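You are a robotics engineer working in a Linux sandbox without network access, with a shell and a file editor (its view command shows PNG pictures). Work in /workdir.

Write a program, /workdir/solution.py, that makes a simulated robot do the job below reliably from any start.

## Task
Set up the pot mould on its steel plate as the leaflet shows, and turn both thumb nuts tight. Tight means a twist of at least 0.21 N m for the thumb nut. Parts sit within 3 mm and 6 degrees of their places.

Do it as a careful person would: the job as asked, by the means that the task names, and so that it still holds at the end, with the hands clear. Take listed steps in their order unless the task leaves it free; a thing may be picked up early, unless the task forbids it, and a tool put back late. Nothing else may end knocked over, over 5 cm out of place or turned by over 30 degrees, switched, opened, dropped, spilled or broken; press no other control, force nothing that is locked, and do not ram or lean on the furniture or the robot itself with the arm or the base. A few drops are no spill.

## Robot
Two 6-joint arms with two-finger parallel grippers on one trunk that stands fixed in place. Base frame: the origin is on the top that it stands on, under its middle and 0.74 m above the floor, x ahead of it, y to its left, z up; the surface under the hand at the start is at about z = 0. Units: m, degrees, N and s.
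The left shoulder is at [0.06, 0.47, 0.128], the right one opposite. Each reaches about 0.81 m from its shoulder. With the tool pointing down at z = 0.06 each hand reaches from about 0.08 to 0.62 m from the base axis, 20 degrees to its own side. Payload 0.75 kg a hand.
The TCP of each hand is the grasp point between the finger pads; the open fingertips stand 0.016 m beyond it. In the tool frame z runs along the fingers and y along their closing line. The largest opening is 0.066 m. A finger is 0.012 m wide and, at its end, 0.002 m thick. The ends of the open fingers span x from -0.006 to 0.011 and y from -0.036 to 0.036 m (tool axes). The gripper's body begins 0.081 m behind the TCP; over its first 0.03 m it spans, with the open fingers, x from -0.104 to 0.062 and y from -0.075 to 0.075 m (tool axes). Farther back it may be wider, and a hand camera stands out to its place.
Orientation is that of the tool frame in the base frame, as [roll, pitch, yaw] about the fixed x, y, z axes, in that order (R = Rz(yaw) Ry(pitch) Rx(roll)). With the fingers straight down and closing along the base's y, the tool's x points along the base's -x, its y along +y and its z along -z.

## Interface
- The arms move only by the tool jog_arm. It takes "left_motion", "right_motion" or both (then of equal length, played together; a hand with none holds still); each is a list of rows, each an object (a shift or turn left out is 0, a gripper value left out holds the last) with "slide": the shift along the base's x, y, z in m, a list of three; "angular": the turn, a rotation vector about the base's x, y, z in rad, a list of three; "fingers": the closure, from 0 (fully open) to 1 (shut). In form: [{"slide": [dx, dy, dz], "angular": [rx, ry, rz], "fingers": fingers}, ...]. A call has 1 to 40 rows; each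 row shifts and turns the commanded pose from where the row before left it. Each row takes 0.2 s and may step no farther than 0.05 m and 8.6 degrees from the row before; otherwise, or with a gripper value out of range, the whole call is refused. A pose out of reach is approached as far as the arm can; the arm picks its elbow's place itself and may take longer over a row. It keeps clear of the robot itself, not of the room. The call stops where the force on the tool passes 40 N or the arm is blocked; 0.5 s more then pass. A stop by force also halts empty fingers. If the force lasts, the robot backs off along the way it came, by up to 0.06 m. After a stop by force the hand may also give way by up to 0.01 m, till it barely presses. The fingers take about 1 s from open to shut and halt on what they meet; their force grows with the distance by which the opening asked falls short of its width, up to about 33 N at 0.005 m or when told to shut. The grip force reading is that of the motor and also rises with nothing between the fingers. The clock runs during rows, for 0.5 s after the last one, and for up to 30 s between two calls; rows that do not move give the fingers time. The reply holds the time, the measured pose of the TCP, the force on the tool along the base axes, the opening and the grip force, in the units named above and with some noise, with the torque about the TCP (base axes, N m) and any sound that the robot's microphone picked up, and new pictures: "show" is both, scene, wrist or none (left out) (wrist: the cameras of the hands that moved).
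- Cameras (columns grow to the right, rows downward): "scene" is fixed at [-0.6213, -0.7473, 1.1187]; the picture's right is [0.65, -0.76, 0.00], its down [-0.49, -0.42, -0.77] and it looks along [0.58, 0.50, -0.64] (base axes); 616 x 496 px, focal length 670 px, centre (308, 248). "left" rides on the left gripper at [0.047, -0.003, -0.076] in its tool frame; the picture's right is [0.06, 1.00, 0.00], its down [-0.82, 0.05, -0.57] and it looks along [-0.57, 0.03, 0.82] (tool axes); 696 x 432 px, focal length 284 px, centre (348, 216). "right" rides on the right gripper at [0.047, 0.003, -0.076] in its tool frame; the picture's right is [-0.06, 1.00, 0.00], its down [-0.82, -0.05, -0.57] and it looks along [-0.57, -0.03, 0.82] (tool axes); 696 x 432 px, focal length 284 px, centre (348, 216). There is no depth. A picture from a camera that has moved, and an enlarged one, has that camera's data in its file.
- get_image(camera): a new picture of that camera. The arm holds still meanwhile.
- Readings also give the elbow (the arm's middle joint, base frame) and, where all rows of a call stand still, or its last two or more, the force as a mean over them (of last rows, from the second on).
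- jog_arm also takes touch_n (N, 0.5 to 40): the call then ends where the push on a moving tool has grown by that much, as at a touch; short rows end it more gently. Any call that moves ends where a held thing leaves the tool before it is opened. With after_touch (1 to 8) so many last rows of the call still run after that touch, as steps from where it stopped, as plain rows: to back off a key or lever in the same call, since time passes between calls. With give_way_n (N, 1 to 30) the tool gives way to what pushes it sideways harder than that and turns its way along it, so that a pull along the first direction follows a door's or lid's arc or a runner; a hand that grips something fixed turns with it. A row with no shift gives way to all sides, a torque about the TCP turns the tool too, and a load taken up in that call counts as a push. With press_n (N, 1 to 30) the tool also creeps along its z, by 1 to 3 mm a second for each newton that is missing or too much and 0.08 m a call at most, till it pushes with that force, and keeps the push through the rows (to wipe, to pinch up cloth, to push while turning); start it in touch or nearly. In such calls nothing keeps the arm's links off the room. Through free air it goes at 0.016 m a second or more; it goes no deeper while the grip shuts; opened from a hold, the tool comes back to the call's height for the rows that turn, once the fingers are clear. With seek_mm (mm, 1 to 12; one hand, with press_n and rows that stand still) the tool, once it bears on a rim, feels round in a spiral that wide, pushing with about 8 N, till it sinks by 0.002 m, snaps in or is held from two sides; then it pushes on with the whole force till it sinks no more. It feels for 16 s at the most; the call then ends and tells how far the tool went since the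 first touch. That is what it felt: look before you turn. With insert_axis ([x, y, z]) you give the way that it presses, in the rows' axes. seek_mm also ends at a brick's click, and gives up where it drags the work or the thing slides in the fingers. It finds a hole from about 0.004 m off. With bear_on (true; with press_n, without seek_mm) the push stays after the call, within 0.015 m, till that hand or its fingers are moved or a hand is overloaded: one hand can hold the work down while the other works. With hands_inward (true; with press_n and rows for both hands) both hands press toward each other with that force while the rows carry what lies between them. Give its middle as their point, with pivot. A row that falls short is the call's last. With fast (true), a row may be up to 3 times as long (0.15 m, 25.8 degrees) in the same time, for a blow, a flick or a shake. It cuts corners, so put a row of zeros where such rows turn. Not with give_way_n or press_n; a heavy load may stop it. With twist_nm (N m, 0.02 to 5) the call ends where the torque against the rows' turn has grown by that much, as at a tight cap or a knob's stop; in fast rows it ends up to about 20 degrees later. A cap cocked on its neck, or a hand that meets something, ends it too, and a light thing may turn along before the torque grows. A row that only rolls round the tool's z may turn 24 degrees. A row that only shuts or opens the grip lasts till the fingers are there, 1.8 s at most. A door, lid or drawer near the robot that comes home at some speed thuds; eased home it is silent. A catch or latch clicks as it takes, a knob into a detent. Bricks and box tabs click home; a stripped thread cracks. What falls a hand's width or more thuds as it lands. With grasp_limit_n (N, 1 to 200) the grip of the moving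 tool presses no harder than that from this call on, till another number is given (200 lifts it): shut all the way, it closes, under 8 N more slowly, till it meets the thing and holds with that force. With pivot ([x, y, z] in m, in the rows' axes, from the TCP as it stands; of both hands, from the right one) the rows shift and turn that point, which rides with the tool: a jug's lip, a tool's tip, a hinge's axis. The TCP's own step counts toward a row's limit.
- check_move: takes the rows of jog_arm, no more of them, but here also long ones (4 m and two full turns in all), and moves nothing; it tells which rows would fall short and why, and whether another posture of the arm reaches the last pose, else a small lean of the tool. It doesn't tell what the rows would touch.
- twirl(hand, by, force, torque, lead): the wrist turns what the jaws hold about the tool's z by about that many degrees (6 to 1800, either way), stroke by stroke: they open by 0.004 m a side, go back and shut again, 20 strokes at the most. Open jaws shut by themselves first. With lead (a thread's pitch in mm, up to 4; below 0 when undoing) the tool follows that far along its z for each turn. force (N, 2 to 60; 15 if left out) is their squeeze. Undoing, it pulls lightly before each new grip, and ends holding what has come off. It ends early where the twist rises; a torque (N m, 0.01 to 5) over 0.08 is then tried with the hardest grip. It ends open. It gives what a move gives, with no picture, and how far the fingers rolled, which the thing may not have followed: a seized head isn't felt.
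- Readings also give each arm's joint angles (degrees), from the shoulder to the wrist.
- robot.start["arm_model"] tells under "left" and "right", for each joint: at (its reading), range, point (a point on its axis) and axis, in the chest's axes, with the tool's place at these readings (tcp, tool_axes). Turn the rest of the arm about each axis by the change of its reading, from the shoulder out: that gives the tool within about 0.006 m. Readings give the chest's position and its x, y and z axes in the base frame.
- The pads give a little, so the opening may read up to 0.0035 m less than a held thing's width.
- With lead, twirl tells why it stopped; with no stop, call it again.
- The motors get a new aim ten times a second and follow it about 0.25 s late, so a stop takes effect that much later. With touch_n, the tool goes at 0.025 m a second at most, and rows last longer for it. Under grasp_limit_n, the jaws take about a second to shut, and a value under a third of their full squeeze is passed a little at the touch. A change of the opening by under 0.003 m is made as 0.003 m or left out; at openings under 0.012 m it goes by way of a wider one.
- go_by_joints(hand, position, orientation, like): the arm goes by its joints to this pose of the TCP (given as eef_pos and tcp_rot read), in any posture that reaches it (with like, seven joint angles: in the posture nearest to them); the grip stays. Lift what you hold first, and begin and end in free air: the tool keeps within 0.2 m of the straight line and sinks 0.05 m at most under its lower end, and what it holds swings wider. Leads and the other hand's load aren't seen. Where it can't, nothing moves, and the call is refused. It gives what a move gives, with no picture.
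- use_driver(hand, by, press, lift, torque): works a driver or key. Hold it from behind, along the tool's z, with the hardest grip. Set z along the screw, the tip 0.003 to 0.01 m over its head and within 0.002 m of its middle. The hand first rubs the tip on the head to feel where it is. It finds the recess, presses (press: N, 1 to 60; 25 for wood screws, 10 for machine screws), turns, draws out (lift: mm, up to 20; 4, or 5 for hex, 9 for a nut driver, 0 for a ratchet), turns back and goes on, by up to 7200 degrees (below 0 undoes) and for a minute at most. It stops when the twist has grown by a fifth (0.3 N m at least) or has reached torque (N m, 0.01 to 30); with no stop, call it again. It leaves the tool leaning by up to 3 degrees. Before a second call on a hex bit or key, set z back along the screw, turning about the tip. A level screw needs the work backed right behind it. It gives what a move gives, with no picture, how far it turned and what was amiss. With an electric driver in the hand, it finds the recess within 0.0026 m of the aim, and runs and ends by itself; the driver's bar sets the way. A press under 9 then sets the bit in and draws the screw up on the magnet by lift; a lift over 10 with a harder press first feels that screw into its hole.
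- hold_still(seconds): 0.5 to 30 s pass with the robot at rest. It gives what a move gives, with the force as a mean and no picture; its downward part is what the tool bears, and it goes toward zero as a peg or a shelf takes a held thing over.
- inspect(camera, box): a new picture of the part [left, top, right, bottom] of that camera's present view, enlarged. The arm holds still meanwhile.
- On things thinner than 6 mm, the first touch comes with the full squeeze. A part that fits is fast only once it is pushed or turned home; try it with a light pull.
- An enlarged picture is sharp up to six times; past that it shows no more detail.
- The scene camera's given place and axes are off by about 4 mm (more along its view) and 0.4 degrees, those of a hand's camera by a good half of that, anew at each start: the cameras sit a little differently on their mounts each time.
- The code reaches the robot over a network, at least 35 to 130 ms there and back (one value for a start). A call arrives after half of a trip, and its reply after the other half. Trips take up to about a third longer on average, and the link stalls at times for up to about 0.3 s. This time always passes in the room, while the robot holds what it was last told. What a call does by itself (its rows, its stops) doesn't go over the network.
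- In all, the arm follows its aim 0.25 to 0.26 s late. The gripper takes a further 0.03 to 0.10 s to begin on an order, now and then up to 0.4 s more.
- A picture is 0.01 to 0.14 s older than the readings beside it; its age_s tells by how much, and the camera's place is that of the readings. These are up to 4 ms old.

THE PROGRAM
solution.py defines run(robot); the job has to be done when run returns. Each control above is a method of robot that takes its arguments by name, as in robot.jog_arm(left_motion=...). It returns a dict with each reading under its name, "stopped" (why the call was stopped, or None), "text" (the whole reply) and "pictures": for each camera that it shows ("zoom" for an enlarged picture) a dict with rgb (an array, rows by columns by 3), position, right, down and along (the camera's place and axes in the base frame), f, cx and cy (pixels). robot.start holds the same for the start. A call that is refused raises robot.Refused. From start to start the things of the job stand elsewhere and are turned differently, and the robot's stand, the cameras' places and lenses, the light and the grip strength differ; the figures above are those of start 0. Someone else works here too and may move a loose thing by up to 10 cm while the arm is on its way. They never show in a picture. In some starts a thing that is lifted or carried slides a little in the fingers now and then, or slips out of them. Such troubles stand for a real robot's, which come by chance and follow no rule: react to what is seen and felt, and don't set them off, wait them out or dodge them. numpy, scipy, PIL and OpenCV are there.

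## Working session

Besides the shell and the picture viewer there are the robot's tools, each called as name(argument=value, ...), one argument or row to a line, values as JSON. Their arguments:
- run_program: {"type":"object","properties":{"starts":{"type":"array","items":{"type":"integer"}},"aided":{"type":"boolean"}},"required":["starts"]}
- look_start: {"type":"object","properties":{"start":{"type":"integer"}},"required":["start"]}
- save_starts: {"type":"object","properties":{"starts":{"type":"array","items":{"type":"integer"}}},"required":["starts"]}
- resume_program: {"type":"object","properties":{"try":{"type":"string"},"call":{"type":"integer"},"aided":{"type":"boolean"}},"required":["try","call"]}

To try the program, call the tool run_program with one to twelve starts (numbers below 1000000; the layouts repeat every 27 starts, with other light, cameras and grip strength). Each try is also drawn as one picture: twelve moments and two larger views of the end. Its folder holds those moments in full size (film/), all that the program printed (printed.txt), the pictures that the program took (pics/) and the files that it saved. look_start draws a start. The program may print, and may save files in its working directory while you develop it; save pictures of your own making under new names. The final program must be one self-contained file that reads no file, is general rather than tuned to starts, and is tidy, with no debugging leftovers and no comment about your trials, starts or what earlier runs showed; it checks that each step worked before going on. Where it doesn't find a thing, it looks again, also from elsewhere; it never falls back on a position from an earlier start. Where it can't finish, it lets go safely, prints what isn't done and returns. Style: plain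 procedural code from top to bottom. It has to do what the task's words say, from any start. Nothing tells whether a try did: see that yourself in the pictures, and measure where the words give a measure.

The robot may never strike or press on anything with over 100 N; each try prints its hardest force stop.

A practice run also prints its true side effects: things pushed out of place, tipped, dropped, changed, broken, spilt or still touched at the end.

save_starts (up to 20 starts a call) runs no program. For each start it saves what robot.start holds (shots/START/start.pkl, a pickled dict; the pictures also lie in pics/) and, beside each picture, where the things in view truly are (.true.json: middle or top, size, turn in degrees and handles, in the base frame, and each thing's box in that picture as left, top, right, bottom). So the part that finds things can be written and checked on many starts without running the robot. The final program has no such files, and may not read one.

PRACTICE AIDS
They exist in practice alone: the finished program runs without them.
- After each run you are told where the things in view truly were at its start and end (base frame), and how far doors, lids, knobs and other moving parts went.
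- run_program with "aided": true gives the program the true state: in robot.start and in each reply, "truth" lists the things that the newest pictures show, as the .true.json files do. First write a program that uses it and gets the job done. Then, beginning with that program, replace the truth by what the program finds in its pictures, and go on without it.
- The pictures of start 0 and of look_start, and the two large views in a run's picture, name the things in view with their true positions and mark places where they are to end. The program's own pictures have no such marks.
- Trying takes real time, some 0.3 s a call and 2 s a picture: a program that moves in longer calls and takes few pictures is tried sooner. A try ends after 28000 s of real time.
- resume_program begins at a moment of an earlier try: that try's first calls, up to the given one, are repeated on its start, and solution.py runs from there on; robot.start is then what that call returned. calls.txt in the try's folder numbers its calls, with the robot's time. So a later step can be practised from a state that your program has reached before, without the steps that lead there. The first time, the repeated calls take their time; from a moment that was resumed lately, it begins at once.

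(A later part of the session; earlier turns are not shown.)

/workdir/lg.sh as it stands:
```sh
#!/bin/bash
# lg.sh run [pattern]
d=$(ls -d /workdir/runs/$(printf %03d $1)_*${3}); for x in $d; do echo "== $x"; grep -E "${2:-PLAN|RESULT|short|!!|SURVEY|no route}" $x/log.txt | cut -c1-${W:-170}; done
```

```bash
cd /workdir; cat src/see.py src/job.py src/aid.py src/dev.py
```

```text
# ---------------------------------------------------------------- looking and measuring

ERROR_SPREAD = np.r_[np.radians([0.7, 0.7, 0.7, 3, 3, 3]), spread(1, 0.3)]
HAND_SPREAD = spread(1.2, 0.3)


def ranged(reach, step):
    return np.arange(-round(reach / step), round(reach / step) + 1) * step


def all_bodies():
    return standing() + [body for arm in ARMS.values() for body in arm_bodies(arm)]


def middle_of(thing):
    return carry(world(thing), thing["shape"]["middle"])


def corners_of(*things):
    return np.concatenate([carry(world(thing), thing["shape"]["corners"]) for thing in things])


def snap(name, points=None):
    """A new view by this camera, enlarged round the points where that is worth it."""
    lens = CELL["lenses"][name]
    size = lens["size"]
    pixels = np.array([(0, 0), size]) if points is None else np.clip(project(lens, points)[0], 0, size)
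    half = size * max(((np.ptp(pixels, axis=0) + 24) / size).max(), 1 / 5) / 2
    if half[0] > 0.42 * size[0]:
        picture = CELL["robot"].get_image(camera=name)["pictures"][name]
    else:
        middle = np.clip((pixels.min(0) + pixels.max(0)) / 2, half, size - half)
        box = [int(edge) for edge in np.r_[middle - half, middle + half]]
        picture = CELL["robot"].inspect(camera=name, box=box)["pictures"]["zoom"]
    return make_view(picture, lens["camera"])


def fit_mount(arm, views):
    """Find where the camera really sits from the fingers' edges in its views."""
    fingers, shifts = list(arm["fingers"].values()), ranged(6, 1)
    arm["camera"]["T"] = arm["given mount"]
    hand = arm["hand"]["T"]
    grid = pose_grid(pose(), np.zeros(3), shifts, shifts, shifts, [0], [0], [0])
    scores = sum(edge_scores(view, finger, [], hand @ grid @ finger["T"], 2)[0] for finger in fingers for view in views)
    arm["camera"]["T"] = inv(grid[scores.argmax()]) @ arm["given mount"]
    result = fit(views, fingers, [], [(arm["camera"], arm["given mount"], spread(2.5, 0.02))], [1, 0.6, 0.4])
    log("mount", arm["side"], fmt(gap(arm["given mount"], arm["camera"]["T"])), result[1].round(2))  #DEV


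def sight_plate(arm, view, doubt):
    """Find the hand's pose from the plate in its view, if it is off by up to doubt degrees, and keep the sighting."""
    hand, plate, bodies = arm["hand"], CELL["plate"], all_bodies()
    angles = ranged(doubt, 0.7)
    grid = pose_grid(pose(), world(arm["camera"])[:3, 3], [0], [0], [0], angles, angles, ranged(doubt, 1.5))
    scores = edge_scores(view, plate, bodies, grid @ plate["T"], 3, 200)[0]
    hand["T"] = inv(grid[scores.argmax()]) @ hand["T"]
    covariance, share, count = fit([view], [plate], bodies, [(hand, hand["T"], spread(15, 3))], [8, 5, 3, 2, 1.5])
    log("sight", arm["side"], np.degrees(arm["read"]).round(), fmt(gap(true_pose(arm["side"], arm["read"], arm["errors"]), hand["T"])), share.round(2), count)  #DEV
    keep(view, [plate], "sight")  #DEV
    if share[0] > 0.55 and count[0] > 120:
        weights = np.linalg.cholesky(np.linalg.inv(4 * covariance + np.diag(spread(0.3, 0.06) ** 2))).T
        CELL["sightings"].append((arm["side"], arm["read"], inv(plate["T"]) @ hand["T"], weights))
        solve_errors()
    update_arm(arm)


def solve_errors():
    """Find the joints' errors and the plate's place that best explain all sightings."""
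    sigma, first = np.r_[ERROR_SPREAD, ERROR_SPREAD, 0.02, 0.02, 0.05], CELL["plate"]["T"]

    def unpack(z):
        x = z * sigma
        return {"left": x[:12], "right": x[12:24]}, nudged(first, np.array([x[24], x[25], 0, 0, 0, x[26]]))

    def misfit(z):
        errors, plate = unpack(z)
        misses = np.array([weights @ gap(plate @ seen, true_pose(side, read, errors[side]))
                           for side, read, seen, weights in CELL["sightings"]])
        return np.r_[z, (misses / (1 + (misses ** 2).sum(1, keepdims=True) / 60) ** 0.25).ravel()]

    result = least_squares(misfit, np.r_[np.r_[ARMS["left"]["errors"], ARMS["right"]["errors"]] / sigma[:24], 0, 0, 0],
                           method="lm", ftol=1e-4)
    errors, CELL["plate"]["T"] = unpack(result.x)
    CELL["misfit"] = np.linalg.norm(result.fun[27:].reshape(-1, 6), axis=1).round(1)  #DEV
    for side, arm in ARMS.items():
        arm["errors"] = errors[side]
        update_arm(arm)


def calibrate(arm):
    """Learn the arm's errors by looking at the plate from several sides."""
    side, views = arm["side"], []
    for distance, dip, swing, roll in ((0.3, 55, 0, 0), (0.27, 70, 25, 55), (0.27, 70, -25, -55), (0.33, 38, 35, -25),
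                                       (0.33, 38, -35, 25), (0.24, 88, 0, 0), (0.26, 50, 0, 85), (0.26, 50, 0, -85),
                                       (0.35, 60, 15, 30), (0.35, 60, -15, -30)):
        seen = sum(sighting[0] == side for sighting in CELL["sightings"])
        if seen >= 6:
            break
        points = carry(CELL["plate"]["T"], [(-0.04, 0, 0.02), (0.04, 0, 0.02)])
        q = viewpoint(arm, points, distance, dip, outward(arm, points.mean(0)) + swing,
                      standing() + arm_bodies(other_arm(arm)), roll)
        if q is not None and travel(arm, q):
            views.append(snap(side))
            if len(views) in (1, 3):
                fit_mount(arm, views)
            sight_plate(arm, views[-1], 9 if seen < 2 else 4)
    if sum(sighting[0] == side for sighting in CELL["sightings"]) < 3:
        raise Failed(f"the {side} hand's camera doesn't show the plate clearly")


def search_near(views, thing, shifts, turns, blur=2):
    """Put the thing at the likeliest of the poses round its own."""
    bodies, T = all_bodies(), world(thing)
    grid = pose_grid(T, middle_of(thing), shifts, shifts, [0], [0], [0], turns)
    best = grid[sum(edge_scores(view, thing, bodies, grid, blur)[0] for view in views).argmax()]
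    thing["T"] = thing["T"] @ inv(T) @ best


def look_at_part(arm, part):
    """Measure a standing part from the hand above it. Tells whether it is there."""
    hand = arm["hand"]
    views = [snap(arm["side"], corners_of(part) + 0.012 * np.sign(corners_of(part) - middle_of(part)))]
    before = part["T"]
    search_near(views, part, ranged(8, 1), ranged(6, 1.5))
    free = [(part, part["T"], spread((5, 5, 0.3), (0.2, 0.2, 4))), (hand, hand["T"], HAND_SPREAD)]
    _, share, count = fit(views, [part], all_bodies(), free, [2, 1.2, 0.8])
    log("  look", part["kind"], fmt(gap(before, part["T"])), "hand", fmt(gap(free[1][1], hand["T"])), share.round(2), count)  #DEV
    keep(views[0], [part], "look")  #DEV
    if share[0] > 0.5 and count[0] > 30:
        keep_trim(arm)
        return True
    part["T"] = before
    update_arm(arm)
    return False


def look_at_work(arm, part, doubt, wide=False):
    """Measure the part and the hand against the mould, with both hands' cameras. Tells whether the part is there.

    doubt holds six standard deviations for the part, in the frame that it hangs on."""
    watcher, plate = other_arm(arm), CELL["plate"]
    fixed = [plate] + [thing for thing in THINGS if thing["parent"] is plate and thing is not part]
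    near_plate = np.linalg.norm((middle_of(part) - middle_of(plate))[:2]) < 0.125
    around = corners_of(part, plate) if near_plate else corners_of(part)
    views = [snap(arm["side"]), snap(watcher["side"], around)]
    if part["shape"]["radius"] < 0.04:
        around = middle_of(part) + 0.035 * np.r_[np.eye(3), -np.eye(3)]
        views += [snap(arm["side"], around), snap(watcher["side"], around)]
    before, bodies = part["T"], all_bodies()
    free = [(a["hand"], a["hand"]["T"], HAND_SPREAD) for a in (arm, watcher)]
    if near_plate:
        fit(views[:2], fixed, bodies, free, [3, 2])
    if wide:
        hand = arm["hand"]["T"]
        grid = pose_grid(part["T"], PAD, ranged(8, 1), [0], ranged(10, 1), [0], ranged(14, 1), [0])
        part["T"] = grid[sum(edge_scores(view, part, bodies, hand @ grid, 2, 120)[0] for view in views).argmax()]
    free.append((part, part["T"], doubt))
    covariance, share, count = fit(views, [part] + fixed * int(near_plate), bodies, free, [2, 1.2, 0.8])
    log("  work", part["kind"], fmt(gap(before, part["T"])), "hand", fmt(gap(free[0][1], arm["hand"]["T"])), share.round(2), count, "sd", fmt(np.sqrt(np.diag(covariance))[12:]))  #DEV
    for view in views: keep(view, [part] + fixed, "work")  #DEV
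    for a in (arm, watcher):
        keep_trim(a)
    return share[0] > 0.45 and count[0] > 30
# ---------------------------------------------------------------- moving one part

IN_HAND_SPREAD = spread((3, 1, 3), (1, 4, 1))
TIPS = np.array([(-8, 0, 16), (12, 0, 16)]) * MM
# The height over the plate's foot at which each kind first meets the mould on its way down.
ENTRY = {"core": 0.022, "long wall": 0.016, "end wall": 0.072, "collar": 0.072, "bar": 0.102, "pin": 0.086, "nut": 0.102}


def hang(thing, parent):
    thing["T"], thing["parent"] = (pose() if parent is None else inv(world(parent))) @ world(thing), parent


def height_of(thing):
    return thing["shape"]["corners"][:, 2].max()


def foot_of(part):
    """The ends of the part's foot, in the frame that it hangs on."""
    reach = part["shape"]["corners"][:, 0].max() if part["kind"] not in ("pin", "nut") else 0
    return carry(part["T"], [(-0.85 * reach, 0, 0), (0.85 * reach, 0, 0)])


def make_way(arm, bodies):
    """Take the arm to a resting posture clear of these bodies."""
    inward = -1 if arm["side"] == "left" else 1
    for waist, shoulder, elbow, bend in itertools.product((15, 0, 35, -20), (-18, -5, -35), (85, 65, 105), (100, 70)):
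        q = np.radians([inward * waist, shoulder, elbow, 0, bend, 0])
        if room_at(arm["side"], q, carried_balls(arm), standing() + bodies, 0.025) >= TRAVEL_ROOM and travel(arm, q):
            return
    raise Failed(f"the {arm['side']} arm finds no clear way")


def post_watcher(arm, part, plan):
    """Bring the other hand to where it sees the part's end from the side and is out of this arm's way."""
    watcher, end = other_arm(arm), plan["end"]
    low, high = part["shape"]["corners"].min(0), part["shape"]["corners"].max(0)
    rise = ENTRY[part["kind"]] - end[2, 3] if plan["seated"] else 0
    points = carry(end, [(x, 0, z) for x in (low[0], 0, high[0]) for z in (rise - 0.02, rise, rise + 0.7 * high[2])])
    heading = outward(watcher, end[:3, 3])
    if high[0] > 0.03:
        askew = (heading - yaw_of(end)) % 180 - 90
        heading -= askew - np.clip(askew, -45, 45)
    planned = [body for way in ("up", "down") for k in (0, -1) for body in arm_bodies(arm, plan[way][k])]
    for _ in range(2):
        q = viewpoint(watcher, points, 0.27, 35, heading, standing() + planned + arm_bodies(arm))
        if q is not None and travel(watcher, q):
            return
        make_way(arm, arm_bodies(watcher))
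    make_way(watcher, planned)


def take(arm, part, plan):
    """Grip the part and lift it. Tells whether the hand has it."""
    grip, planned_at = plan["grip"], world(part)
    if not travel(arm, plan["up"][-1], FULL_OPENING):
        return False
    if not look_at_part(arm, part):
        part["T"] = None
        return False
    change = gap(planned_at, world(part))
    if np.linalg.norm(change[:3]) > 0.005 or abs(change[5]) > 0.1:
        return False
    goal = world(part) @ grip
    depth = height_of(part) - carry(grip, TIPS)[:, 2].min()
    set_fingers(arm, plan["opening"])
    slide(arm, lifted(goal, depth + 0.016), learn=1.0)
    settle(arm, lifted(goal, depth + 0.006), TIPS, 0.0007)
    slide(arm, goal, 0.004)
    log("  at grip", fmt(gap(goal, arm["hand"]["T"])))  #DEV
    set_fingers(arm, 0)
    log("  gripped", arm["opening"], fmt(gap(goal, arm["hand"]["T"])))  #DEV
    top = lifted(goal, 0.012 * (len(plan["up"]) - 1))
    if abs(arm["opening"] - GRIPS[part["kind"]][0] * MM + 0.001) > 0.004:
        set_fingers(arm, plan["opening"])
        slide(arm, top)
        return False
    hang(part, arm["hand"])
    part["T"] = nudged(inv(grip), gap(inv(grip), part["T"]) * (1, 0, 1, 0, 1, 0))
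    arm["held"] = part
    slide(arm, lifted(goal, 0.015), 0.004)
    slide(arm, top, learn=1.0)
    log("  lifted", arm["opening"], fmt(gap(top, arm["hand"]["T"])))  #DEV
    return True


def lower(arm, goal, beyond=0.0015):
    """Go down to the goal, or that far beyond it, till something holds the hand up. Gives how far above it that is."""
    start = aimed_pose(arm)
    way = gap(start, goal)
    aim, lag = start, arm["hand"]["T"][2, 3] - start[2, 3]
    while (left := arm["hand"]["T"][2, 3] - goal[2, 3]) > -beyond:
        z = aim[2, 3] - np.clip(left / 3, 0.0025, 0.005)
        aim = nudged(start, way * min((start[2, 3] - z) / max(-way[2], 1e-4), 1))
        aim[2, 3] = z
        went = slide(arm, aim, 0.003)
        behind = arm["hand"]["T"][2, 3] - z
        log("   lower", f"{(z - goal[2, 3]) * 1e3:.1f} lag {lag * 1e3:.1f}", fmt(gap(aim, arm["hand"]["T"])), CELL["reply"][arm["side"] + "_wrist_force"], spy(arm["held"]))  #DEV
        if not went or behind - lag > 0.0042:
            break
        lag += np.clip(behind - lag, -0.002, 0.0006)
    return arm["hand"]["T"][2, 3] - goal[2, 3]


def let_go(arm, part, rise):
    width, release = np.array(GRIPS[part["kind"]][:2]) * MM
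    hang(part, None)
    arm["held"] = None
    start = lifted(aimed_pose(arm), max(arm["hand"]["T"][2, 3] - aimed_pose(arm)[2, 3] - 0.003, 0))
    move(arm, [joints_to(arm, start)], learn=0.0, turning=False)
    set_fingers(arm, width + release)
    slide(arm, lifted(start, 0.03), 0.004)
    slide(arm, lifted(start, rise), learn=1.0)


def line_up(arm, part, place, tolerance):
    """Hold the part just at this place, by sight."""
    for attempt in range(4):
        goal = place @ inv(part["T"])
        if attempt == 0:
            slide(arm, lifted(goal, 0.01), learn=1.0)
        settle(arm, goal, foot_of(part), tolerance)
        if not look_at_work(arm, part, IN_HAND_SPREAD):
            return False
        miss = sideways_miss(arm, place @ inv(part["T"]), foot_of(part))
        log("  line up", fmt(gap(place, world(part))), f"miss {miss * 1e3:.2f}")  #DEV
        if miss < tolerance * (1.3 + 0.3 * attempt):
            break
    return True


def put(arm, part, plan):
    """Carry the part to the plan's end and set it there."""
    end, kind, plate = plan["end"], part["kind"], CELL["plate"]
    if not travel(arm, plan["down"][-1]):
        raise Failed(f"no clear way to carry the {kind}")
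    look_at_work(arm, part, IN_HAND_SPREAD, True)
    entry = ENTRY[kind] if plan["seated"] else 0.0
    inward = pose((0, 0.001 * (kind == "long wall" and plan["seated"]), 0))
    line_up(arm, part, lifted(end, entry + 0.004 - end[2, 3]) @ inward, 0.0005 if plan["seated"] else 0.002)
    goal = end @ inv(part["T"])
    if kind == "long wall" and plan["seated"]:
        lower(arm, goal @ part["T"] @ inward @ inv(part["T"]), -0.004)
        slide(arm, lifted(goal, aimed_pose(arm)[2, 3] - goal[2, 3]), 0.002)
    if kind == "nut" and plan["seated"]:
        screw_down(arm, part, end)
    else:
        short = lower(arm, goal)
        log("  short", round(short * 1e3, 1))  #DEV
    let_go(arm, part, 0.012 * (len(plan["down"]) - 1))
    part["T"] = end
    look_at_work(arm, part, spread(2, 2))
    log("  RESULT", kind, fmt(gap(pose(), inv(end) @ part["T"])), spy(part, True))  #DEV
    if plan["seated"]:
        hang(part, plate)


def screw_down(arm, part, end):
    goal = end @ inv(part["T"])
    lower(arm, lifted(goal, 0.012))
    look_at_work(arm, part, IN_HAND_SPREAD)
    log("  nut at", fmt(gap(end, world(part))))  #DEV
    for k in range(8):
        reply = CELL["robot"].twirl(hand=arm["side"], by=900, force=20, torque=0.3, lead=1.25)
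        take_reply(reply)
        log(reply["text"].split("time_s")[0], [l for l in reply["text"].split("\n") if not l.startswith(("left_", "right_"))], fmt(gap(goal, arm["hand"]["T"])))
        keep(snap(other_arm(arm)["side"], carry(end, 0.035 * np.r_[np.eye(3), -np.eye(3)])), [], "twirl")
    arm["aim"] = arm["command"] = arm["read"]


def seats_for(kind):
    """The free seats for this kind, in the base frame."""
    seats = {"core": [flat(0, 0, yaw, 0.01) for yaw in (0, 180)],
             "long wall": [spin("z", yaw) @ flat(0, -0.0466, 0, 0.01) for yaw in (0, 180)],
             "end wall": [flat(x, 0, yaw, 0.01) for x in (-0.066, 0.066) for yaw in (90, 270)],
             "collar": [flat(0, 0, yaw, 0.039) for yaw in (0, 180)],
             "bar": [flat(0, 0, yaw, 0.072) for yaw in (0, 180)],
             "pin": [flat(x, 0, yaw, 0.041) for x in (-0.026, 0.026) for yaw in range(0, 360, 30)],
             "nut": [flat(x, 0, yaw, 0.086) for x in (-0.108, 0.108) for yaw in range(0, 360, 45)]}[kind]
    taken = [thing["T"] for thing in THINGS if thing["kind"] == kind and thing["parent"] is CELL["plate"]]
    return [CELL["plate"]["T"] @ seat for seat in seats if all(np.linalg.norm(gap(seat, T)[:2]) > 0.02 for T in taken)]


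def install(kind):
    """Put every part of this kind in its seat."""
    for _ in range(8):
        loose = [thing for thing in THINGS if thing["kind"] == kind and thing["parent"] is None]
        if not loose:
            return
        if any(part["T"] is None for part in loose):
            survey()
        plans = [(plan_move(part, seats_for(kind), 5 if kind == "nut" else 90), part) for part in loose]
        plans = [(plan, part) for plan, part in plans if plan]
        if not plans:
            raise Failed(f"no hand can bring the {kind} to its seat")
        plan, part = min(plans, key=lambda pair: pair[0]["cost"])
        arm = ARMS[plan["side"]]
        log("PLAN", kind, plan["side"], "seated" if plan["seated"] else "transfer", f"tilt {180 - lean_of(plan['grip']):.0f} cost {plan['cost']:.1f}", world(part)[:3, 3].round(3), plan["end"][:3, 3].round(3))  #DEV
        post_watcher(arm, part, plan)
        if take(arm, part, plan):
            put(arm, part, plan)
    raise Failed(f"the {kind} doesn't go into its seat")


def run(robot):
    start = robot.start
    THINGS.clear()
    CELL.update({"robot": robot, "fixtures": node(pose(), FIXTURES), "floor": 0.12, "sightings": []})
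    ARMS.update({side: new_arm(side, start) for side in SHOULDER})
    cameras = {"scene": node(camera_pose(start["pictures"]["scene"])), **{side: ARMS[side]["camera"] for side in ARMS}}
    CELL["lenses"] = {name: make_view(start["pictures"][name], cameras[name]) for name in cameras}
    try:
        first_look()
        for arm in ARMS.values():
            make_way(other_arm(arm), arm_bodies(arm))
            calibrate(arm)
        log("calibrated", CELL["misfit"], CELL["plate"]["T"][:3, 3].round(4), yaw_of(CELL["plate"]["T"]), [np.degrees(a["errors"][:6]).round(1) for a in ARMS.values()])  #DEV
        survey()
        CELL["floor"] = 0.0
        for kind in ("core", "long wall", "end wall", "collar", "bar", "pin", "nut"):
            install(kind)
    except Failed as trouble:
        print("Not done:", trouble)
KIND={'mould plate':'plate','mould core':'core','clamp bar':'bar','drain pin':'pin','thumb nut':'nut','pin holder':'holder'}
def truth_pose(t):
    T=flat(*t['centre'][:2],t['yaw'])
    return T@pose((0,.002,0)) if t['name']=='long wall' else T@spin('z',22.5) if t['name']=='thumb nut' and 0 else T
def first_look():
    for t in CELL['robot'].start['truth']:
        k=KIND.get(t['name'],t['name']); THINGS.append(dict(node(truth_pose(t),SHAPES[k]),kind=k))
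        if k=='leaflet': CELL['back limit']=t['centre'][0]+.0965
        if k=='plate': CELL['plate']=THINGS[-1]
def survey():
    if all(t['T'] is not None for t in THINGS): return
    truth=CELL['robot'].get_image(camera='scene')['truth']
    for t in THINGS:
        if t['T'] is None:
            c=[x for x in truth if KIND.get(x['name'],x['name'])==t['kind']]
            c=[x for x in c if all(u['T'] is None or u['kind']!=t['kind'] or np.linalg.norm(world(u)[:2,3]-x['centre'][:2])>.008 for u in THINGS)]
            log('SURVEY',t['kind'],c)
            if not c: raise Failed('lost')
            t['T']=truth_pose(c[0])
import pickle, time
LOG=open('log.txt','w'); KEPT=[0]
def log(*a): print(f"[{CELL.get('time',0):.0f}]",*a,file=LOG,flush=True)
def fmt(d): return ' '.join(f'{x:5.1f}' for x in d[:3]*1e3)+' /'+' '.join(f'{x:5.1f}' for x in np.degrees(d[3:]))
def log_move(arm,rows,reply):
    odd=[l for l in reply['text'].split('\n') if not l.startswith(('left_','right_','time_s','chest','stops so far','hardest press')) and 'joints allow' not in l]
    if odd: log('  !!',arm['side'],len(rows),odd)
def keep(view,targets,tag):
    im=np.clip(view['rgb'],0,255).astype(np.uint8).copy(); bodies=all_bodies(); cols=((0,255,0),(255,0,255),(0,255,255),(255,255,0))
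    for k,t in enumerate(targets):
        pts,tan=outline(view,t,bodies)
        if len(pts):
            for a in np.round(project(view,carry(world(t),pts))[0]).astype(int): im[a[1],a[0]]=cols[min(k,1)]
    KEPT[0]+=1; cv2.imwrite(f'k{KEPT[0]:03d}_{tag}.png',im[...,::-1]); LOG.write(f'k{KEPT[0]} ')
def spy(part,always=False):
    if part is None or 'truth' not in CELL['robot'].start or not(always or part['kind'] in SPY): return ''
    T=CELL['robot'].get_image(camera='scene')['truth']; m=middle_of(part)
    t=min(T,key=lambda t:np.linalg.norm(np.array(t['centre'])-m)+(0 if part['kind'].split()[0] in t['name'] else 1))
    return f"TRUE {t['name']} {t['centre']} yaw {t['yaw']} tilt {t['tilt']} {t['foot_top_z']}"
SPY=('bar',)
```

```bash
cd /workdir; grep -n -E "nut|twirl|Twirl|turn" runs/014_start11/log.txt | cut -c1-420 | head -60
```

```text
308:[772] PLAN nut left seated tilt 0 cost 0.0 [0.373 0.206 0.   ] [0.276 0.116 0.086]
309:[782]   look nut  -6.4   3.5   0.1 /  0.0  -0.0   0.8 hand   0.0  -0.0  -0.9 / -0.0   0.0   0.0 [0.97] [118.]
310:k108 [782] PLAN nut left seated tilt 0 cost 0.0 [0.367 0.21  0.   ] [0.276 0.116 0.086]
311:[787]   look nut  -0.2  -0.0   0.1 /  0.0  -0.0   0.0 hand   0.0   0.0  -1.1 / -0.0   0.0  -0.0 [0.97] [126.]
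319:[813]   work nut  -0.3   0.2   0.3 /  0.1  -0.1  -0.0 hand   0.2  -0.0  -0.2 /  0.1  -0.0   0.1 [0.95 0.89 1.   0.69 0.67 0.82 0.75 0.87 0.92 0.67 0.  ] [370. 513.  44. 530. 150. 236.  20. 325. 333.  55.   0.] sd   0.1   0.1   0.1 /  0.3   0.3   0.3
321:[820]   work nut   0.2   0.1  -0.2 / -0.1   0.2   0.0 hand  -0.1   0.1  -0.2 /  0.1  -0.1   0.0 [0.97 0.93 1.   0.7  0.69 0.8  0.7  0.91 0.93 0.54 0.  ] [376. 525.  52. 485. 160. 177.  23. 233. 385.  37.   0.] sd   0.1   0.1   0.1 /  0.3   0.3   0.3
327:[826]   work nut  -0.1   0.0   0.1 / -0.1  -0.1  -0.1 hand  -0.0  -0.3  -0.0 / -0.0   0.0  -0.0 [0.94 0.94 1.   0.66 0.64 0.84 0.75 0.92 0.95 0.5  0.  ] [369. 512.  45. 473. 185. 167.  20. 225. 368.  38.   0.] sd   0.1   0.1   0.1 /  0.3   0.3   0.3
328:k118 k119 k120 k121 [826]   nut at  -0.2   0.5   9.8 / -0.0  -0.3   0.2
339:[1010]   work nut  -0.6   1.1   0.9 / -0.5   0.7   4.7 hand   0.1   1.6  -1.1 / -0.1  -0.1  -0.3 [0.42 0.89 0.27 0.66 0.63 0.73 0.   0.75 0.97 0.14 0.  ] [474. 254.  22. 205. 235. 308.   0. 226. 284.  22.   0.] sd   0.1   0.1   0.2 /  0.4   0.4   0.3
340:k130 k131 k132 k133 [1010]   RESULT nut  -1.2   0.3   0.9 / -0.8   0.1   4.7 TRUE thumb nut [0.281, 0.114, 0.102] yaw -177.0 tilt 0 [0.093, 0.111]
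341:[1010] PLAN nut right transfer tilt 20 cost 3.2 [ 0.494 -0.067  0.   ] [0.12 0.01 0.  ]
342:[1021]   look nut  -3.4   3.7   0.1 /  0.0  -0.0   1.2 hand   0.0   0.0  -1.1 / -0.1   0.0   0.0 [0.98] [140.]
347:[1040]   work nut  -0.2  -0.0   0.4 /  0.4   0.1  -0.0 hand   0.3  -0.3   0.1 /  0.1   0.0  -0.0 [0.95] [412.] sd   0.2   0.1   0.3 /  0.3   0.3   0.3
349:[1048]   work nut   0.2   0.0  -0.2 /  0.0   0.1   0.0 hand  -0.0   0.1   0.1 /  0.0  -0.1   0.1 [0.97] [421.] sd   0.2   0.1   0.3 /  0.3   0.3   0.3
356:[1060]   work nut   0.3   1.4   0.1 /  0.0  -0.2  -0.1 hand  -0.0  -0.2  -0.2 / -0.1  -0.0   0.0 [0.98] [559.] sd   0.9   0.9   0.8 /  0.3   0.3   0.3
357:k143 k144 k145 k146 [1060]   RESULT nut   0.3   1.4   0.1 /  0.0  -0.2  -0.1 TRUE thumb nut [0.123, 0.012, 0.009] yaw -1.0 tilt 0 [0.0, 0.018]
358:[1060] PLAN nut right seated tilt 0 cost 0.0 [0.12  0.011 0.   ] [ 0.271 -0.1    0.086]
359:[1068]   look nut  -0.1   0.8   0.0 /  0.0   0.0  -0.1 hand   0.0   0.0  -0.4 / -0.0  -0.0   0.0 [0.99] [125.]
366:[1093]   work nut   0.0   0.1   0.1 / -0.2  -0.1   0.4 hand   1.1  -0.0  -0.0 / -0.2   0.3   0.2 [0.95 0.86 1.   0.74 0.7  0.65 0.37 0.69 0.62 0.75 0.59 0.  ] [369. 539.  97. 645.  20. 447. 172. 391. 401.  40.  91.   0.] sd   0.1   0.1   0.1 /  0.3   0.3   0.3
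368:[1099]   work nut  -0.1  -0.1   0.1 /  0.0  -0.1   0.3 hand   0.5   0.3  -0.6 /  0.1   0.3   0.1 [0.95 0.92 0.96 0.7  0.33 0.58 0.36 0.76 0.73 0.8  0.66 0.  ] [384. 572. 106. 707.  18. 384. 168. 323. 467.  41.  73.   0.] sd   0.1   0.1   0.1 /  0.3   0.3   0.3
373:[1110]   work nut   0.1   0.1  -0.1 / -0.1   0.0  -0.1 hand  -0.0  -0.0  -0.2 / -0.1   0.1  -0.0 [0.96 0.92 0.95 0.7  0.28 0.57 0.45 0.73 0.76 0.78 0.61 0.  ] [382. 577. 111. 702.  18. 358. 181. 319. 461.  40.  77.   0.] sd   0.1   0.1   0.1 /  0.3   0.3   0.2
379:[1116]   work nut   0.2  -0.1  -0.3 /  0.2   0.3   0.1 hand  -0.1  -0.0  -0.1 /  0.1  -0.1  -0.0 [0.95 0.89 0.93 0.63 0.16 0.56 0.53 0.76 0.68 0.78 0.57 0.  ] [370. 559. 103. 724.  19. 335. 204. 307. 462.  40.  77.   0.] sd   0.1   0.1   0.1 /  0.3   0.3   0.2
380:k160 k161 k162 k163 [1116]   nut at   0.3  -0.3  10.1 / -0.5  -0.1  -0.0
389:k171 [1459]   work nut   0.8  -1.6   0.3 / -0.8  -0.1  -0.9 hand   0.8  -0.8   0.4 /  0.2   0.2  -0.4 [0.23 0.89 0.81 0.62 0.   0.43 0.43 0.71 0.82 0.39 0.54 0.  ] [462. 395.  67. 448.   0. 447. 300. 321. 408.  46.  59.   0.] sd   0.2   0.2   0.2 /  0.5   0.6   0.5
390:k172 k173 k174 k175 [1459]   RESULT nut   0.8  -1.6   0.3 / -0.8  -0.1  -0.9 TRUE thumb nut [0.273, -0.102, 0.101] yaw 153.0 tilt 0 [0.092, 0.11]
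```

```bash
cd /workdir; W=230 ./lg.sh 14 "PLAN|RESULT|short|!!|SURVEY|no route|gripped|lifted|work" 3 | head -90
```

```text
== /workdir/runs/014_start3
[60] PLAN core right seated tilt 0 cost 0.2 [ 0.074 -0.18   0.   ] [0.27  0.006 0.01 ]
[84]   gripped 0.0554  -1.7  -0.5  -0.4 /  0.2   0.2   0.1
[88]   lifted 0.0554  -1.3   2.2  -3.7 /  0.2   0.1   0.1
[95]   work core   1.7  -0.2   1.0 /  0.4  -0.2   0.2 hand   1.1  -0.4   0.2 / -0.1   0.5   0.2 [0.94 0.9 ] [462. 878.] sd   0.1   0.1   0.1 /  0.2   0.1   0.1
[105]   work core  -0.0   0.1  -0.0 / -0.1  -0.0  -0.0 hand  -0.2   0.4   0.0 / -0.0  -0.1  -0.1 [0.93 0.88] [463. 892.] sd   0.1   0.1   0.1 /  0.2   0.1   0.1
[115]   short -0.1
[121]   work core  -0.0   0.4  -0.1 /  0.0  -0.2   0.1 hand  -0.2  -0.2   0.2 /  0.1  -0.1  -0.0 [0.97 0.88] [ 416. 1149.] sd   0.1   0.1   0.1 /  0.1   0.1   0.1
k18 k19 [121]   RESULT core  -0.4  -0.0  -0.1 /  0.2   0.0   0.1 TRUE mould core [0.275, 0.006, 0.033] yaw -86.0 tilt 0 [0.01, 0.056]
[121] PLAN long wall left seated tilt 0 cost 0.0 [0.11  0.214 0.   ] [0.223 0.003 0.01 ]
[148]   gripped 0.0112  -0.3   1.1  -0.2 / -0.0   0.3  -0.2
[152]   lifted 0.0112   1.8  -0.7  -1.6 / -0.0  -0.1   0.6
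[155]   !! left 19 ['stopped in row 8 (left hand): the held thing left the tool; the commanded pose is now the measured one']
[157]   work long wall  -1.8  -0.3  -1.3 / -0.0  -0.2   0.9 hand   0.3  -0.8  -0.6 /  0.0  -0.2   0.0 [0.33 0.94 0.93] [854. 891. 246.] sd   0.3   0.1   0.2 /  0.1   0.2   0.1
[164]   work long wall  -0.7  -0.1  -0.4 / -0.9  -0.5   1.4 hand   0.3   0.0   0.4 /  0.0   0.4   0.2 [0.28 0.93 0.91] [860. 788. 173.] sd   0.2   0.2   0.2 /  0.2   0.2   0.1
[170]   short -2.0
[177]   work long wall  -1.0  -0.9  -0.1 / -0.4   1.5   0.1 hand  -1.3   0.1  -0.5 / -0.1  -0.5  -0.2 [0.25 0.94 0.89] [1058.  899.  272.] sd   0.2   0.2   0.1 /  0.1   0.2   0.1
k25 k26 [177]   RESULT long wall   0.9  -1.1  -0.1 / -1.5  -0.3   0.1 TRUE long wall [0.162, 0.157, 0.017] yaw -87.0 tilt 72 [0.0, 0.034]
[177] PLAN long wall left seated tilt 0 cost 0.1 [0.406 0.211 0.   ] [0.316 0.009 0.01 ]
[194]   gripped 0.0112  -0.3   0.9  -2.0 /  0.2   0.0  -0.1
[198]   lifted 0.0112   1.4   0.6  -8.4 /  0.7   0.6   0.1
[201]   work long wall  -0.8  -0.1   1.4 /  0.1  -0.2   0.1 hand   0.6  -0.0   0.2 / -0.1   0.2   0.1 [0.87 0.89 0.99 0.16] [908. 511. 280. 784.] sd   0.2   0.1   0.1 /  0.1   0.2   0.0
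[211]   work long wall   0.3   0.1   0.0 / -0.1  -0.1   0.0 hand   0.4   0.2  -0.2 /  0.1   0.0   0.1 [0.81 0.89 0.99 0.16] [763. 531. 268. 614.] sd   0.2   0.1   0.1 /  0.1   0.1   0.0
[222]   work long wall  -0.0  -0.0   0.1 /  0.1  -0.0   0.0 hand  -0.2  -0.3  -0.0 / -0.0   0.1  -0.0 [0.8  0.88 0.98 0.17] [765. 531. 269. 614.] sd   0.2   0.1   0.1 /  0.1   0.1   0.0
[233]   work long wall   0.0   0.0  -0.0 / -0.0  -0.0   0.0 hand   0.2   0.3  -0.1 /  0.1   0.0   0.0 [0.8  0.9  0.99 0.17] [767. 529. 268. 619.] sd   0.2   0.1   0.1 /  0.1   0.1   0.0
[241]   short -0.1
[248]   work long wall  -0.2   0.2   0.3 /  0.2   0.0   0.1 hand  -0.7  -0.1  -0.7 / -0.2  -0.3  -0.0 [0.71 0.9  0.96 0.13] [800. 525. 285. 820.] sd   0.2   0.2   0.1 /  0.1   0.2   0.1
k36 k37 [248]   RESULT long wall   0.2   0.2   0.3 / -0.0  -0.2   0.1 TRUE long wall [0.323, 0.009, 0.041] yaw 94.0 tilt 0 [0.01, 0.072]
[248] PLAN end wall left seated tilt 0 cost 0.2 [0.306 0.223 0.   ] [0.266 0.072 0.01 ]
[265]   gripped 0.009  -0.2   1.1  -1.8 /  0.2   0.3  -0.3
[269]   lifted 0.009   1.9  -0.8  -3.7 /  0.2   0.1   0.1
[274]   work end wall   0.4  -0.5   0.8 /  0.4   0.1  -0.1 hand  -0.4  -0.7  -0.5 /  0.2  -0.1   0.0 [0.88 0.79 0.98 0.84 0.15] [450. 458. 324. 876. 474.] sd   0.1   0.2   0.1 /  0.2   0.1   0.1
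[283]   work end wall   0.1  -0.3   0.2 /  0.4   0.1   0.2 hand  -0.1   0.3   0.0 /  0.0   0.0   0.0 [0.86 0.79 0.91 0.87 0.13] [449. 421. 332. 873. 337.] sd   0.1   0.2   0.1 /  0.2   0.1   0.1
[306]   short -0.2
[314]   work end wall   0.5   0.5   0.2 /  1.0   0.1  -0.3 hand  -0.0  -0.1  -0.1 / -0.0   0.1   0.0 [0.7  0.78 0.98 0.83 0.17] [332. 447. 372. 933. 453.] sd   0.2   1.0   0.1 /  0.9   0.2   0.1
k43 k44 [314]   RESULT end wall  -0.6  -0.5   0.2 / -1.0   0.0  -0.3 TRUE end wall [0.271, 0.071, 0.041] yaw -177.0 tilt 0 [0.01, 0.072]
[314] PLAN end wall left seated tilt 28 cost 1.9 [0.167 0.278 0.   ] [ 0.274 -0.06   0.01 ]
[334]   gripped 0.009   0.8   1.2  -0.3 /  0.2  -0.2  -0.0
[337]   lifted 0.009   1.9  -1.5  -2.2 / -0.2  -0.4   0.1
[342]   work end wall  -0.2  -1.3   0.5 /  1.1   0.1   0.7 hand   0.1  -0.8  -0.7 /  0.4  -0.1   0.2 [0.84 0.9  0.87 0.72 0.25 0.83] [522. 622. 227. 670. 512. 194.] sd   0.1   0.2   0.1 /  0.2   0.1   0.1
[348]   work end wall  -0.1  -0.1  -0.0 /  0.1   0.0   0.0 hand   0.1  -0.1   0.1 /  0.1  -0.0  -0.0 [0.85 0.9  0.85 0.73 0.24 0.81] [527. 570. 211. 698. 532. 203.] sd   0.1   0.2   0.1 /  0.2   0.1   0.1
[354]   short 49.5
[362]   work end wall  -0.6  -0.9   0.3 / -1.2  -0.2   0.0 hand   0.4   0.6  -0.6 /  0.1   0.1  -0.0 [0.69 0.89 1.   0.71 0.19 0.7 ] [286. 651. 139. 759. 580. 211.] sd   0.3   0.3   0.1 /  0.2   0.2   0.3
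k50 k51 [362]   RESULT end wall   0.6   0.9   0.3 /  1.2   0.1   0.0 TRUE end wall [0.272, -0.06, 0.041] yaw -176.0 tilt 0 [0.01, 0.072]
[362] PLAN collar right seated tilt 0 cost 1.2 [ 0.321 -0.247  0.   ] [0.27  0.006 0.039]
[381]   gripped 0.0235  -0.7  -0.5   0.4 / -0.2   0.0  -0.2
[385]   lifted 0.0235  -0.0   1.7  -4.6 / -0.4   0.2  -0.4
[391]   work collar  -0.1  -0.4   0.7 / -0.2  -0.4  -0.3 hand   0.1   0.5   0.4 /  0.0   0.1   0.0 [0.85 0.95 0.78 0.78 0.6  0.2  0.62] [1078.  341.  176.  353.  178.  939.  282.] sd   0.0   0.1   0.1 /  0.1   0.1   0.0
[397]   work collar  -0.0  -0.1  -0.1 / -0.1   0.2   0.0 hand   0.3   0.2  -0.2 / -0.1   0.1   0.1 [0.87 0.97 0.81 0.73 0.66 0.22 0.71] [1136.  328.  246.  371.  195. 1051.   93.] sd   0.0   0.1   0.1 /  0.1   0.1   0.0
[412]   short -3.2
[419]   work collar   0.0   1.2   2.5 / -1.2  -1.6  -0.1 hand   0.5  -0.3   0.1 /  0.1   0.3  -0.0 [0.24 0.96 0.72 0.55 0.82 0.16 0.68] [ 408.  482.  247.  438.  207. 1065.  292.] sd   0.1   0.2   0.2 /  0.2   0.2   0.1
k57 k58 [419]   RESULT collar  -1.2   0.1   2.5 /  1.5  -1.2  -0.1 TRUE collar [0.276, 0.006, 0.036] yaw -86.0 tilt 10 [0.015, 0.057]
[419] PLAN bar left seated tilt 0 cost 0.0 [ 0.131 -0.006  0.   ] [0.27  0.006 0.072]
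k59 [429] PLAN bar left seated tilt 0 cost 0.0 [ 0.125 -0.004  0.   ] [0.27  0.006 0.072]
[451]   gripped 0.0249   0.2   0.8  -2.0 / -0.0  -0.0  -0.1
[455]   lifted 0.0249   0.4  -0.7  -9.1 /  0.7  -0.0  -0.1
[464]   work bar  -0.3   0.1   0.8 / -0.1  -0.4   0.0 hand   1.0  -0.1  -0.1 /  0.4   0.3   0.2 [0.95 0.85 0.92 0.75 0.58 0.23 0.92 0.19] [602. 528. 241. 295. 180. 779. 154. 580.] sd   0.1   0.1   0.1 /  0.3   0.1   0.0
[483]   work bar  -0.1  -0.1   0.1 /  0.3  -0.0   0.0 hand  -0.4  -0.5   1.0 /  0.2  -0.0   0.1 [0.96 0.82 0.98 0.83 0.54 0.27 0.87 0.19] [560. 483. 226. 280. 161. 781. 128. 602.] sd   0.1   0.1   0.1 /  0.3   0.1   0.0
[501]   work bar   0.0  -0.0  -0.0 /  0.1  -0.0  -0.0 hand   0.1   0.1   0.2 /  0.1  -0.2   0.0 [0.98 0.79 0.95 0.84 0.62 0.25 0.86 0.2 ] [530. 477. 226. 276. 160. 778. 125. 602.] sd   0.1   0.1   0.1 /  0.3   0.1   0.0
[518]   short 0.8
[524]   work bar   0.8  -0.1   0.4 /  0.1  -0.1  -0.3 hand   0.6  -0.1  -1.0 / -0.5   0.2  -0.2 [0.98 0.81 0.6  0.88 0.66 0.18 0.8  0.17] [656. 465. 210. 679. 225. 799.  89. 617.] sd   0.1   0.1   0.1 /  0.1   0.2   0.1
k67 k68 [524]   RESULT bar   0.2   0.8   0.4 /  0.1   0.1  -0.3 TRUE clamp bar [0.275, 0.006, 0.079] yaw -87.0 tilt 0 [0.072, 0.086]
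[524] PLAN pin left seated tilt 0 cost 0.0 [0.226 0.279 0.   ] [0.268 0.032 0.041]
[542]   gripped 0.0165   0.1   1.2  -0.8 / -0.0  -0.1  -0.2
[546]   lifted 0.0165   1.2  -0.5  -0.9 / -0.4  -0.2  -0.1
[550]   work pin   0.1  -0.2  -0.2 /  0.3  -0.1   0.0 hand   1.2  -0.9   0.1 /  0.5   0.4   0.3 [0.94 0.77 0.65 0.84 0.48 0.24 0.76 0.13 0.94] [ 319.  314.  324. 1357.   27. 1084.  404.  475.  725.] sd   0.2   0.1   0.1 /  0.1   0
[568]   work pin  -0.3   0.3   0.8 / -0.2   0.1  -0.0 hand  -0.0   0.6   0.6 / -0.4  -0.1  -0.2 [0.92 0.74 0.8  0.82 0.53 0.19 0.77 0.19 0.96] [ 327.  283.  327. 1257.   34. 1095.  419.  458.  746.] sd   0.2   0.1   0.1 /  0.1   0
[586]   short 1.5
[593]   work pin   0.3   1.1   2.4 /  0.8   0.2   0.0 hand   0.2  -0.5  -0.5 /  0.2   0.1   0.0 [0.95 0.81 0.73 0.84 0.6  0.23 0.78 0.18 0.94] [ 298.  342.  452. 1383.   43. 1199.  395.  509.  821.] sd   0.3   0.3   0.1 /  0.4   0
k78 k79 k80 k81 [593]   RESULT pin  -0.8  -0.7   2.4 / -0.8   0.2   0.0 TRUE drain pin [0.273, 0.032, 0.074] yaw -164.0 tilt 0 [0.044, 0.104]
[593] PLAN pin left seated tilt 10 cost 0.4 [0.189 0.193 0.   ] [ 0.271 -0.02   0.041]
k82 [601] SURVEY pin [{'name': 'drain pin', 'centre': [0.231, 0.176, 0.008], 'size': [0.018, 0.018, 0.06], 'yaw': -78.0, 'tilt': 85, 'foot_top_z': [-0.006, 0.021]}]
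[601] PLAN pin left seated tilt 10 cost 0.4 [0.231 0.176 0.   ] [ 0.271 -0.02   0.041]
k83 [606] PLAN pin left seated tilt 10 cost 0.4 [ 0.239  0.175 -0.   ] [ 0.271 -0.02   0.041]
[626]   gripped 0.0   1.0   1.5  -1.0 /  0.3  -0.3   0.3
[630] PLAN pin left seated tilt 10 cost 0.4 [ 0.241  0.174 -0.   ] [ 0.271 -0.02   0.041]
k85 [635] SURVEY pin [{'name': 'drain pin', 'centre': [0.231, 0.176, 0.008], 'size': [0.018, 0.018, 0.06], 'yaw': -78.0, 'tilt': 85, 'foot_top_z': [-0.006, 0.021]}]
[635] PLAN pin left seated tilt 10 cost 0.4 [0.231 0.176 0.   ] [ 0.271 -0.02   0.041]
k86 [640] SURVEY pin [{'name': 'drain pin', 'centre': [0.231, 0.176, 0.008], 'size': [0.018, 0.018, 0.06], 'yaw': -78.0, 'tilt': 85, 'foot_top_z': [-0.006, 0.021]}]
[640] PLAN pin left seated tilt 10 cost 0.4 [0.231 0.176 0.   ] [ 0.271 -0.02   0.041]
k87 [645] PLAN pin left seated tilt 10 cost 0.4 [ 0.24   0.174 -0.   ] [ 0.271 -0.02   0.041]
```

```bash
cd /workdir; sed -n '328,339p;380,389p' runs/014_start11/log.txt | cut -c1-520; ls runs/014_start11 | head -20; ls runs/014_start11/film; tail -5 runs/014_start11/calls.txt | cut -c1-200; cat runs/014_start11/printed.txt | tail -20
```

```text
k118 k119 k120 k121 [826]   nut at  -0.2   0.5   9.8 / -0.0  -0.3   0.2
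[893]  ['time_s: 892.9', 'chest position: [0.0002, 0.0001, 0.1281]', 'chest axes: [[1.0, 0.0, 0.0], [0.0, 1.0, 0.0], [0.0, 0.0, 1.0]]', 'fingers rolled: 142.0', 'strokes: 5']  -4.0  -3.7 -10.7 /  3.2   3.5 -166.6
k122 [925]  ['time_s: 925.4', 'chest position: [0.0002, 0.0001, 0.1281]', 'chest axes: [[1.0, 0.0, 0.0], [0.0, 1.0, 0.0], [0.0, 0.0, 1.0]]', 'fingers rolled: 1.0', 'strokes: 5', 'stopped: the arm has no room for the strokes']  -3.8  -2.8 -10.9 /  8.5   6.3 -170.3
k123 [954]  ['time_s: 953.9', 'chest position: [0.0002, 0.0001, 0.1281]', 'chest axes: [[1.0, 0.0, 0.0], [0.0, 1.0, 0.0], [0.0, 0.0, 1.0]]', 'fingers rolled: 2.0', 'strokes: 5', 'stopped: the arm has no room for the strokes']  -3.9  -1.4 -11.1 / 11.7   8.4 -171.9
k124 [983]  ['time_s: 983.2', 'chest position: [0.0002, 0.0001, 0.1281]', 'chest axes: [[1.0, 0.0, 0.0], [0.0, 1.0, 0.0], [0.0, 0.0, 1.0]]', 'fingers rolled: 2.0', 'strokes: 5', 'stopped: the arm has no room for the strokes']  -4.1  -0.1 -11.0 / 13.9  10.1 -173.0
k125 [1000]  ['time_s: 999.6', 'chest position: [0.0002, 0.0001, 0.1281]', 'chest axes: [[1.0, 0.0, 0.0], [0.0, 1.0, 0.0], [0.0, 0.0, 1.0]]', 'fingers rolled: 0.0', 'strokes: 0', 'stopped: the grip shut on nothing']  -4.6   1.1 -11.1 / 14.8  10.9 -173.2
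k126 [1001]  ['time_s: 1001.0', 'chest position: [0.0002, 0.0001, 0.1281]', 'chest axes: [[1.0, 0.0, 0.0], [0.0, 1.0, 0.0], [0.0, 0.0, 1.0]]', 'fingers rolled: 0.0', 'strokes: 0', 'stopped: the jaws are shut, and hold nothing']  -4.7   2.5 -11.0 / 14.6  11.4 -173.4
k127 [1002]  ['time_s: 1002.4', 'chest position: [0.0002, 0.0001, 0.1281]', 'chest axes: [[1.0, 0.0, 0.0], [0.0, 1.0, 0.0], [0.0, 0.0, 1.0]]', 'fingers rolled: 0.0', 'strokes: 0', 'stopped: the jaws are shut, and hold nothing']  -4.8   3.0 -11.0 / 14.6  11.4 -173.4
k128 [1004]  ['time_s: 1003.8', 'chest position: [0.0002, 0.0001, 0.1281]', 'chest axes: [[1.0, 0.0, 0.0], [0.0, 1.0, 0.0], [0.0, 0.0, 1.0]]', 'fingers rolled: 0.0', 'strokes: 0', 'stopped: the jaws are shut, and hold nothing']  -5.1   3.0 -10.8 / 14.6  11.4 -173.4
k129 [1008]   !! left 11 ['left hand out of reach, approached as far as the arm can: row 6 (row 6: joint 6 at its end (1 is at the shoulder); short by 0.006 m and 1.0 degrees)']
[1010]   !! left 7 ['left hand out of reach, approached as far as the arm can: row 5 (row 5: joint 6 at its end (1 is at the shoulder); short by 0.009 m and 1.0 degrees)']
[1010]   work nut  -0.6   1.1   0.9 / -0.5   0.7   4.7 hand   0.1   1.6  -1.1 / -0.1  -0.1  -0.3 [0.42 0.89 0.27 0.66 0.63 0.73 0.   0.75 0.97 0.14 0.  ] [474. 254.  22. 205. 235. 308.   0. 226. 284.  22.   0.] sd   0.1   0.1   0.2 /  0.4   0.4   0.3
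k160 k161 k162 k163 [1116]   nut at   0.3  -0.3  10.1 / -0.5  -0.1  -0.0
[1177]  ['time_s: 1176.6', 'chest position: [0.0002, 0.0001, 0.1281]', 'chest axes: [[1.0, 0.0, 0.0], [0.0, 1.0, 0.0], [0.0, 0.0, 1.0]]', 'fingers rolled: 163.0', 'strokes: 5']   1.0  -0.8   0.3 / -1.2  -3.0 -165.0
k164 [1251]  ['time_s: 1251.0', 'chest position: [0.0002, 0.0001, 0.1281]', 'chest axes: [[1.0, 0.0, 0.0], [0.0, 1.0, 0.0], [0.0, 0.0, 1.0]]', 'fingers rolled: 83.0', 'strokes: 2']   1.6  -0.8  -2.1 / -3.6  -2.2 -134.7
k165 [1303]  ['time_s: 1302.8', 'chest position: [0.0002, 0.0001, 0.1281]', 'chest axes: [[1.0, 0.0, 0.0], [0.0, 1.0, 0.0], [0.0, 0.0, 1.0]]', 'fingers rolled: 154.0', 'strokes: 6', 'stopped: the arm has no room for the strokes']  -0.2  -1.4  -5.7 / -4.6  -3.6 -169.2
k166 [1328]  ['time_s: 1327.6', 'chest position: [0.0002, 0.0001, 0.1281]', 'chest axes: [[1.0, 0.0, 0.0], [0.0, 1.0, 0.0], [0.0, 0.0, 1.0]]', 'fingers rolled: 2.0', 'strokes: 1', 'stopped: the grip shut on nothing']   0.9  -0.2  -5.9 /  4.7   3.4 176.9
k167 [1330]  ['time_s: 1329.7', 'chest position: [0.0002, 0.0001, 0.1281]', 'chest axes: [[1.0, 0.0, 0.0], [0.0, 1.0, 0.0], [0.0, 0.0, 1.0]]', 'fingers rolled: 0.0', 'strokes: 0', 'stopped: the jaws are shut, and hold nothing']   0.9  -0.1  -5.9 /  4.7   3.2 177.0
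k168 [1358]  ['time_s: 1357.5', 'chest position: [0.0002, 0.0001, 0.1281]', 'chest axes: [[1.0, 0.0, 0.0], [0.0, 1.0, 0.0], [0.0, 0.0, 1.0]]', 'fingers rolled: 3.0', 'strokes: 3', 'stopped: the arm has no room for the strokes']   0.0  -0.5  -5.0 / -4.3  -3.5 -173.2
k169 [1387]  ['time_s: 1387.0', 'chest position: [0.0002, 0.0001, 0.1281]', 'chest axes: [[1.0, 0.0, 0.0], [0.0, 1.0, 0.0], [0.0, 0.0, 1.0]]', 'fingers rolled: 23.0', 'strokes: 3', 'stopped: the arm has no room for the strokes']   0.1  -1.7  -5.4 / -4.4  -2.7 -163.6
k170 [1452]  ['time_s: 1452.1', 'chest position: [0.0002, 0.0001, 0.1281]', 'chest axes: [[1.0, 0.0, 0.0], [0.0, 1.0, 0.0], [0.0, 0.0, 1.0]]', 'fingers rolled: 129.0', 'strokes: 6']   0.0  -1.1  -4.6 / -4.6  -2.5 -163.5
k171 [1459]   work nut   0.8  -1.6   0.3 / -0.8  -0.1  -0.9 hand   0.8  -0.8   0.4 /  0.2   0.2  -0.4 [0.23 0.89 0.81 0.62 0.   0.43 0.43 0.71 0.82 0.39 0.54 0.  ] [462. 395.  67. 448.   0. 447. 300. 321. 408.  46.  59.   0.] sd   0.2   0.2   0.2 /  0.5   0.6   0.5
calls.txt
film
film.png
k001_sight.png
k002_sight.png
k003_sight.png
k004_sight.png
k005_sight.png
k006_sight.png
k007_sight.png
k008_sight.png
k009_sight.png
k010_sight.png
k011_sight.png
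k012_sight.png
k013_look.png
k014_work.png
k015_work.png
k016_work.png
k017_work.png
00_0s.png
01_92s.png
02_150s.png
03_281s.png
04_432s.png
05_579s.png
06_584s.png
07_632s.png
08_774s.png
09_1061s.png
10_1328s.png
11_1460s.png
602 1458.8 s get_image
603 1458.9 s inspect
604 1459.0 s inspect
605 1459.0 s inspect
606 1459.8 s get_image
```

```bash
cd /workdir; rm -f v/a.png; python3 mont.py v/a.png 3 runs/014_start11/k120_work.png runs/014_start11/k121_work.png runs/014_start11/k122_twirl.png runs/014_start11/k163_work.png runs/014_start11/k165_twirl.png runs/014_start11/k171_twirl.png; grep -n -m3 twirl runs/014_start11/calls.txt; grep -n twirl runs/014_start11/calls.txt | tail -8 | head -2; cat mont.py
```

```text
485:485 892.9 s twirl
487:487 925.4 s twirl
489:489 953.9 s twirl
582:582 1176.6 s twirl
584:584 1251.0 s twirl
import sys
from PIL import Image
out=sys.argv[1]; n=int(sys.argv[2]); fs=sys.argv[3:]
ims=[Image.open(f).convert('RGB') for f in fs]
w=max(i.width for i in ims); h=max(i.height for i in ims)
W=Image.new('RGB',(w*n,h*((len(ims)+n-1)//n)))
for i,im in enumerate(ims): W.paste(im,(w*(i%n),h*(i//n)))
W.save(out)
```

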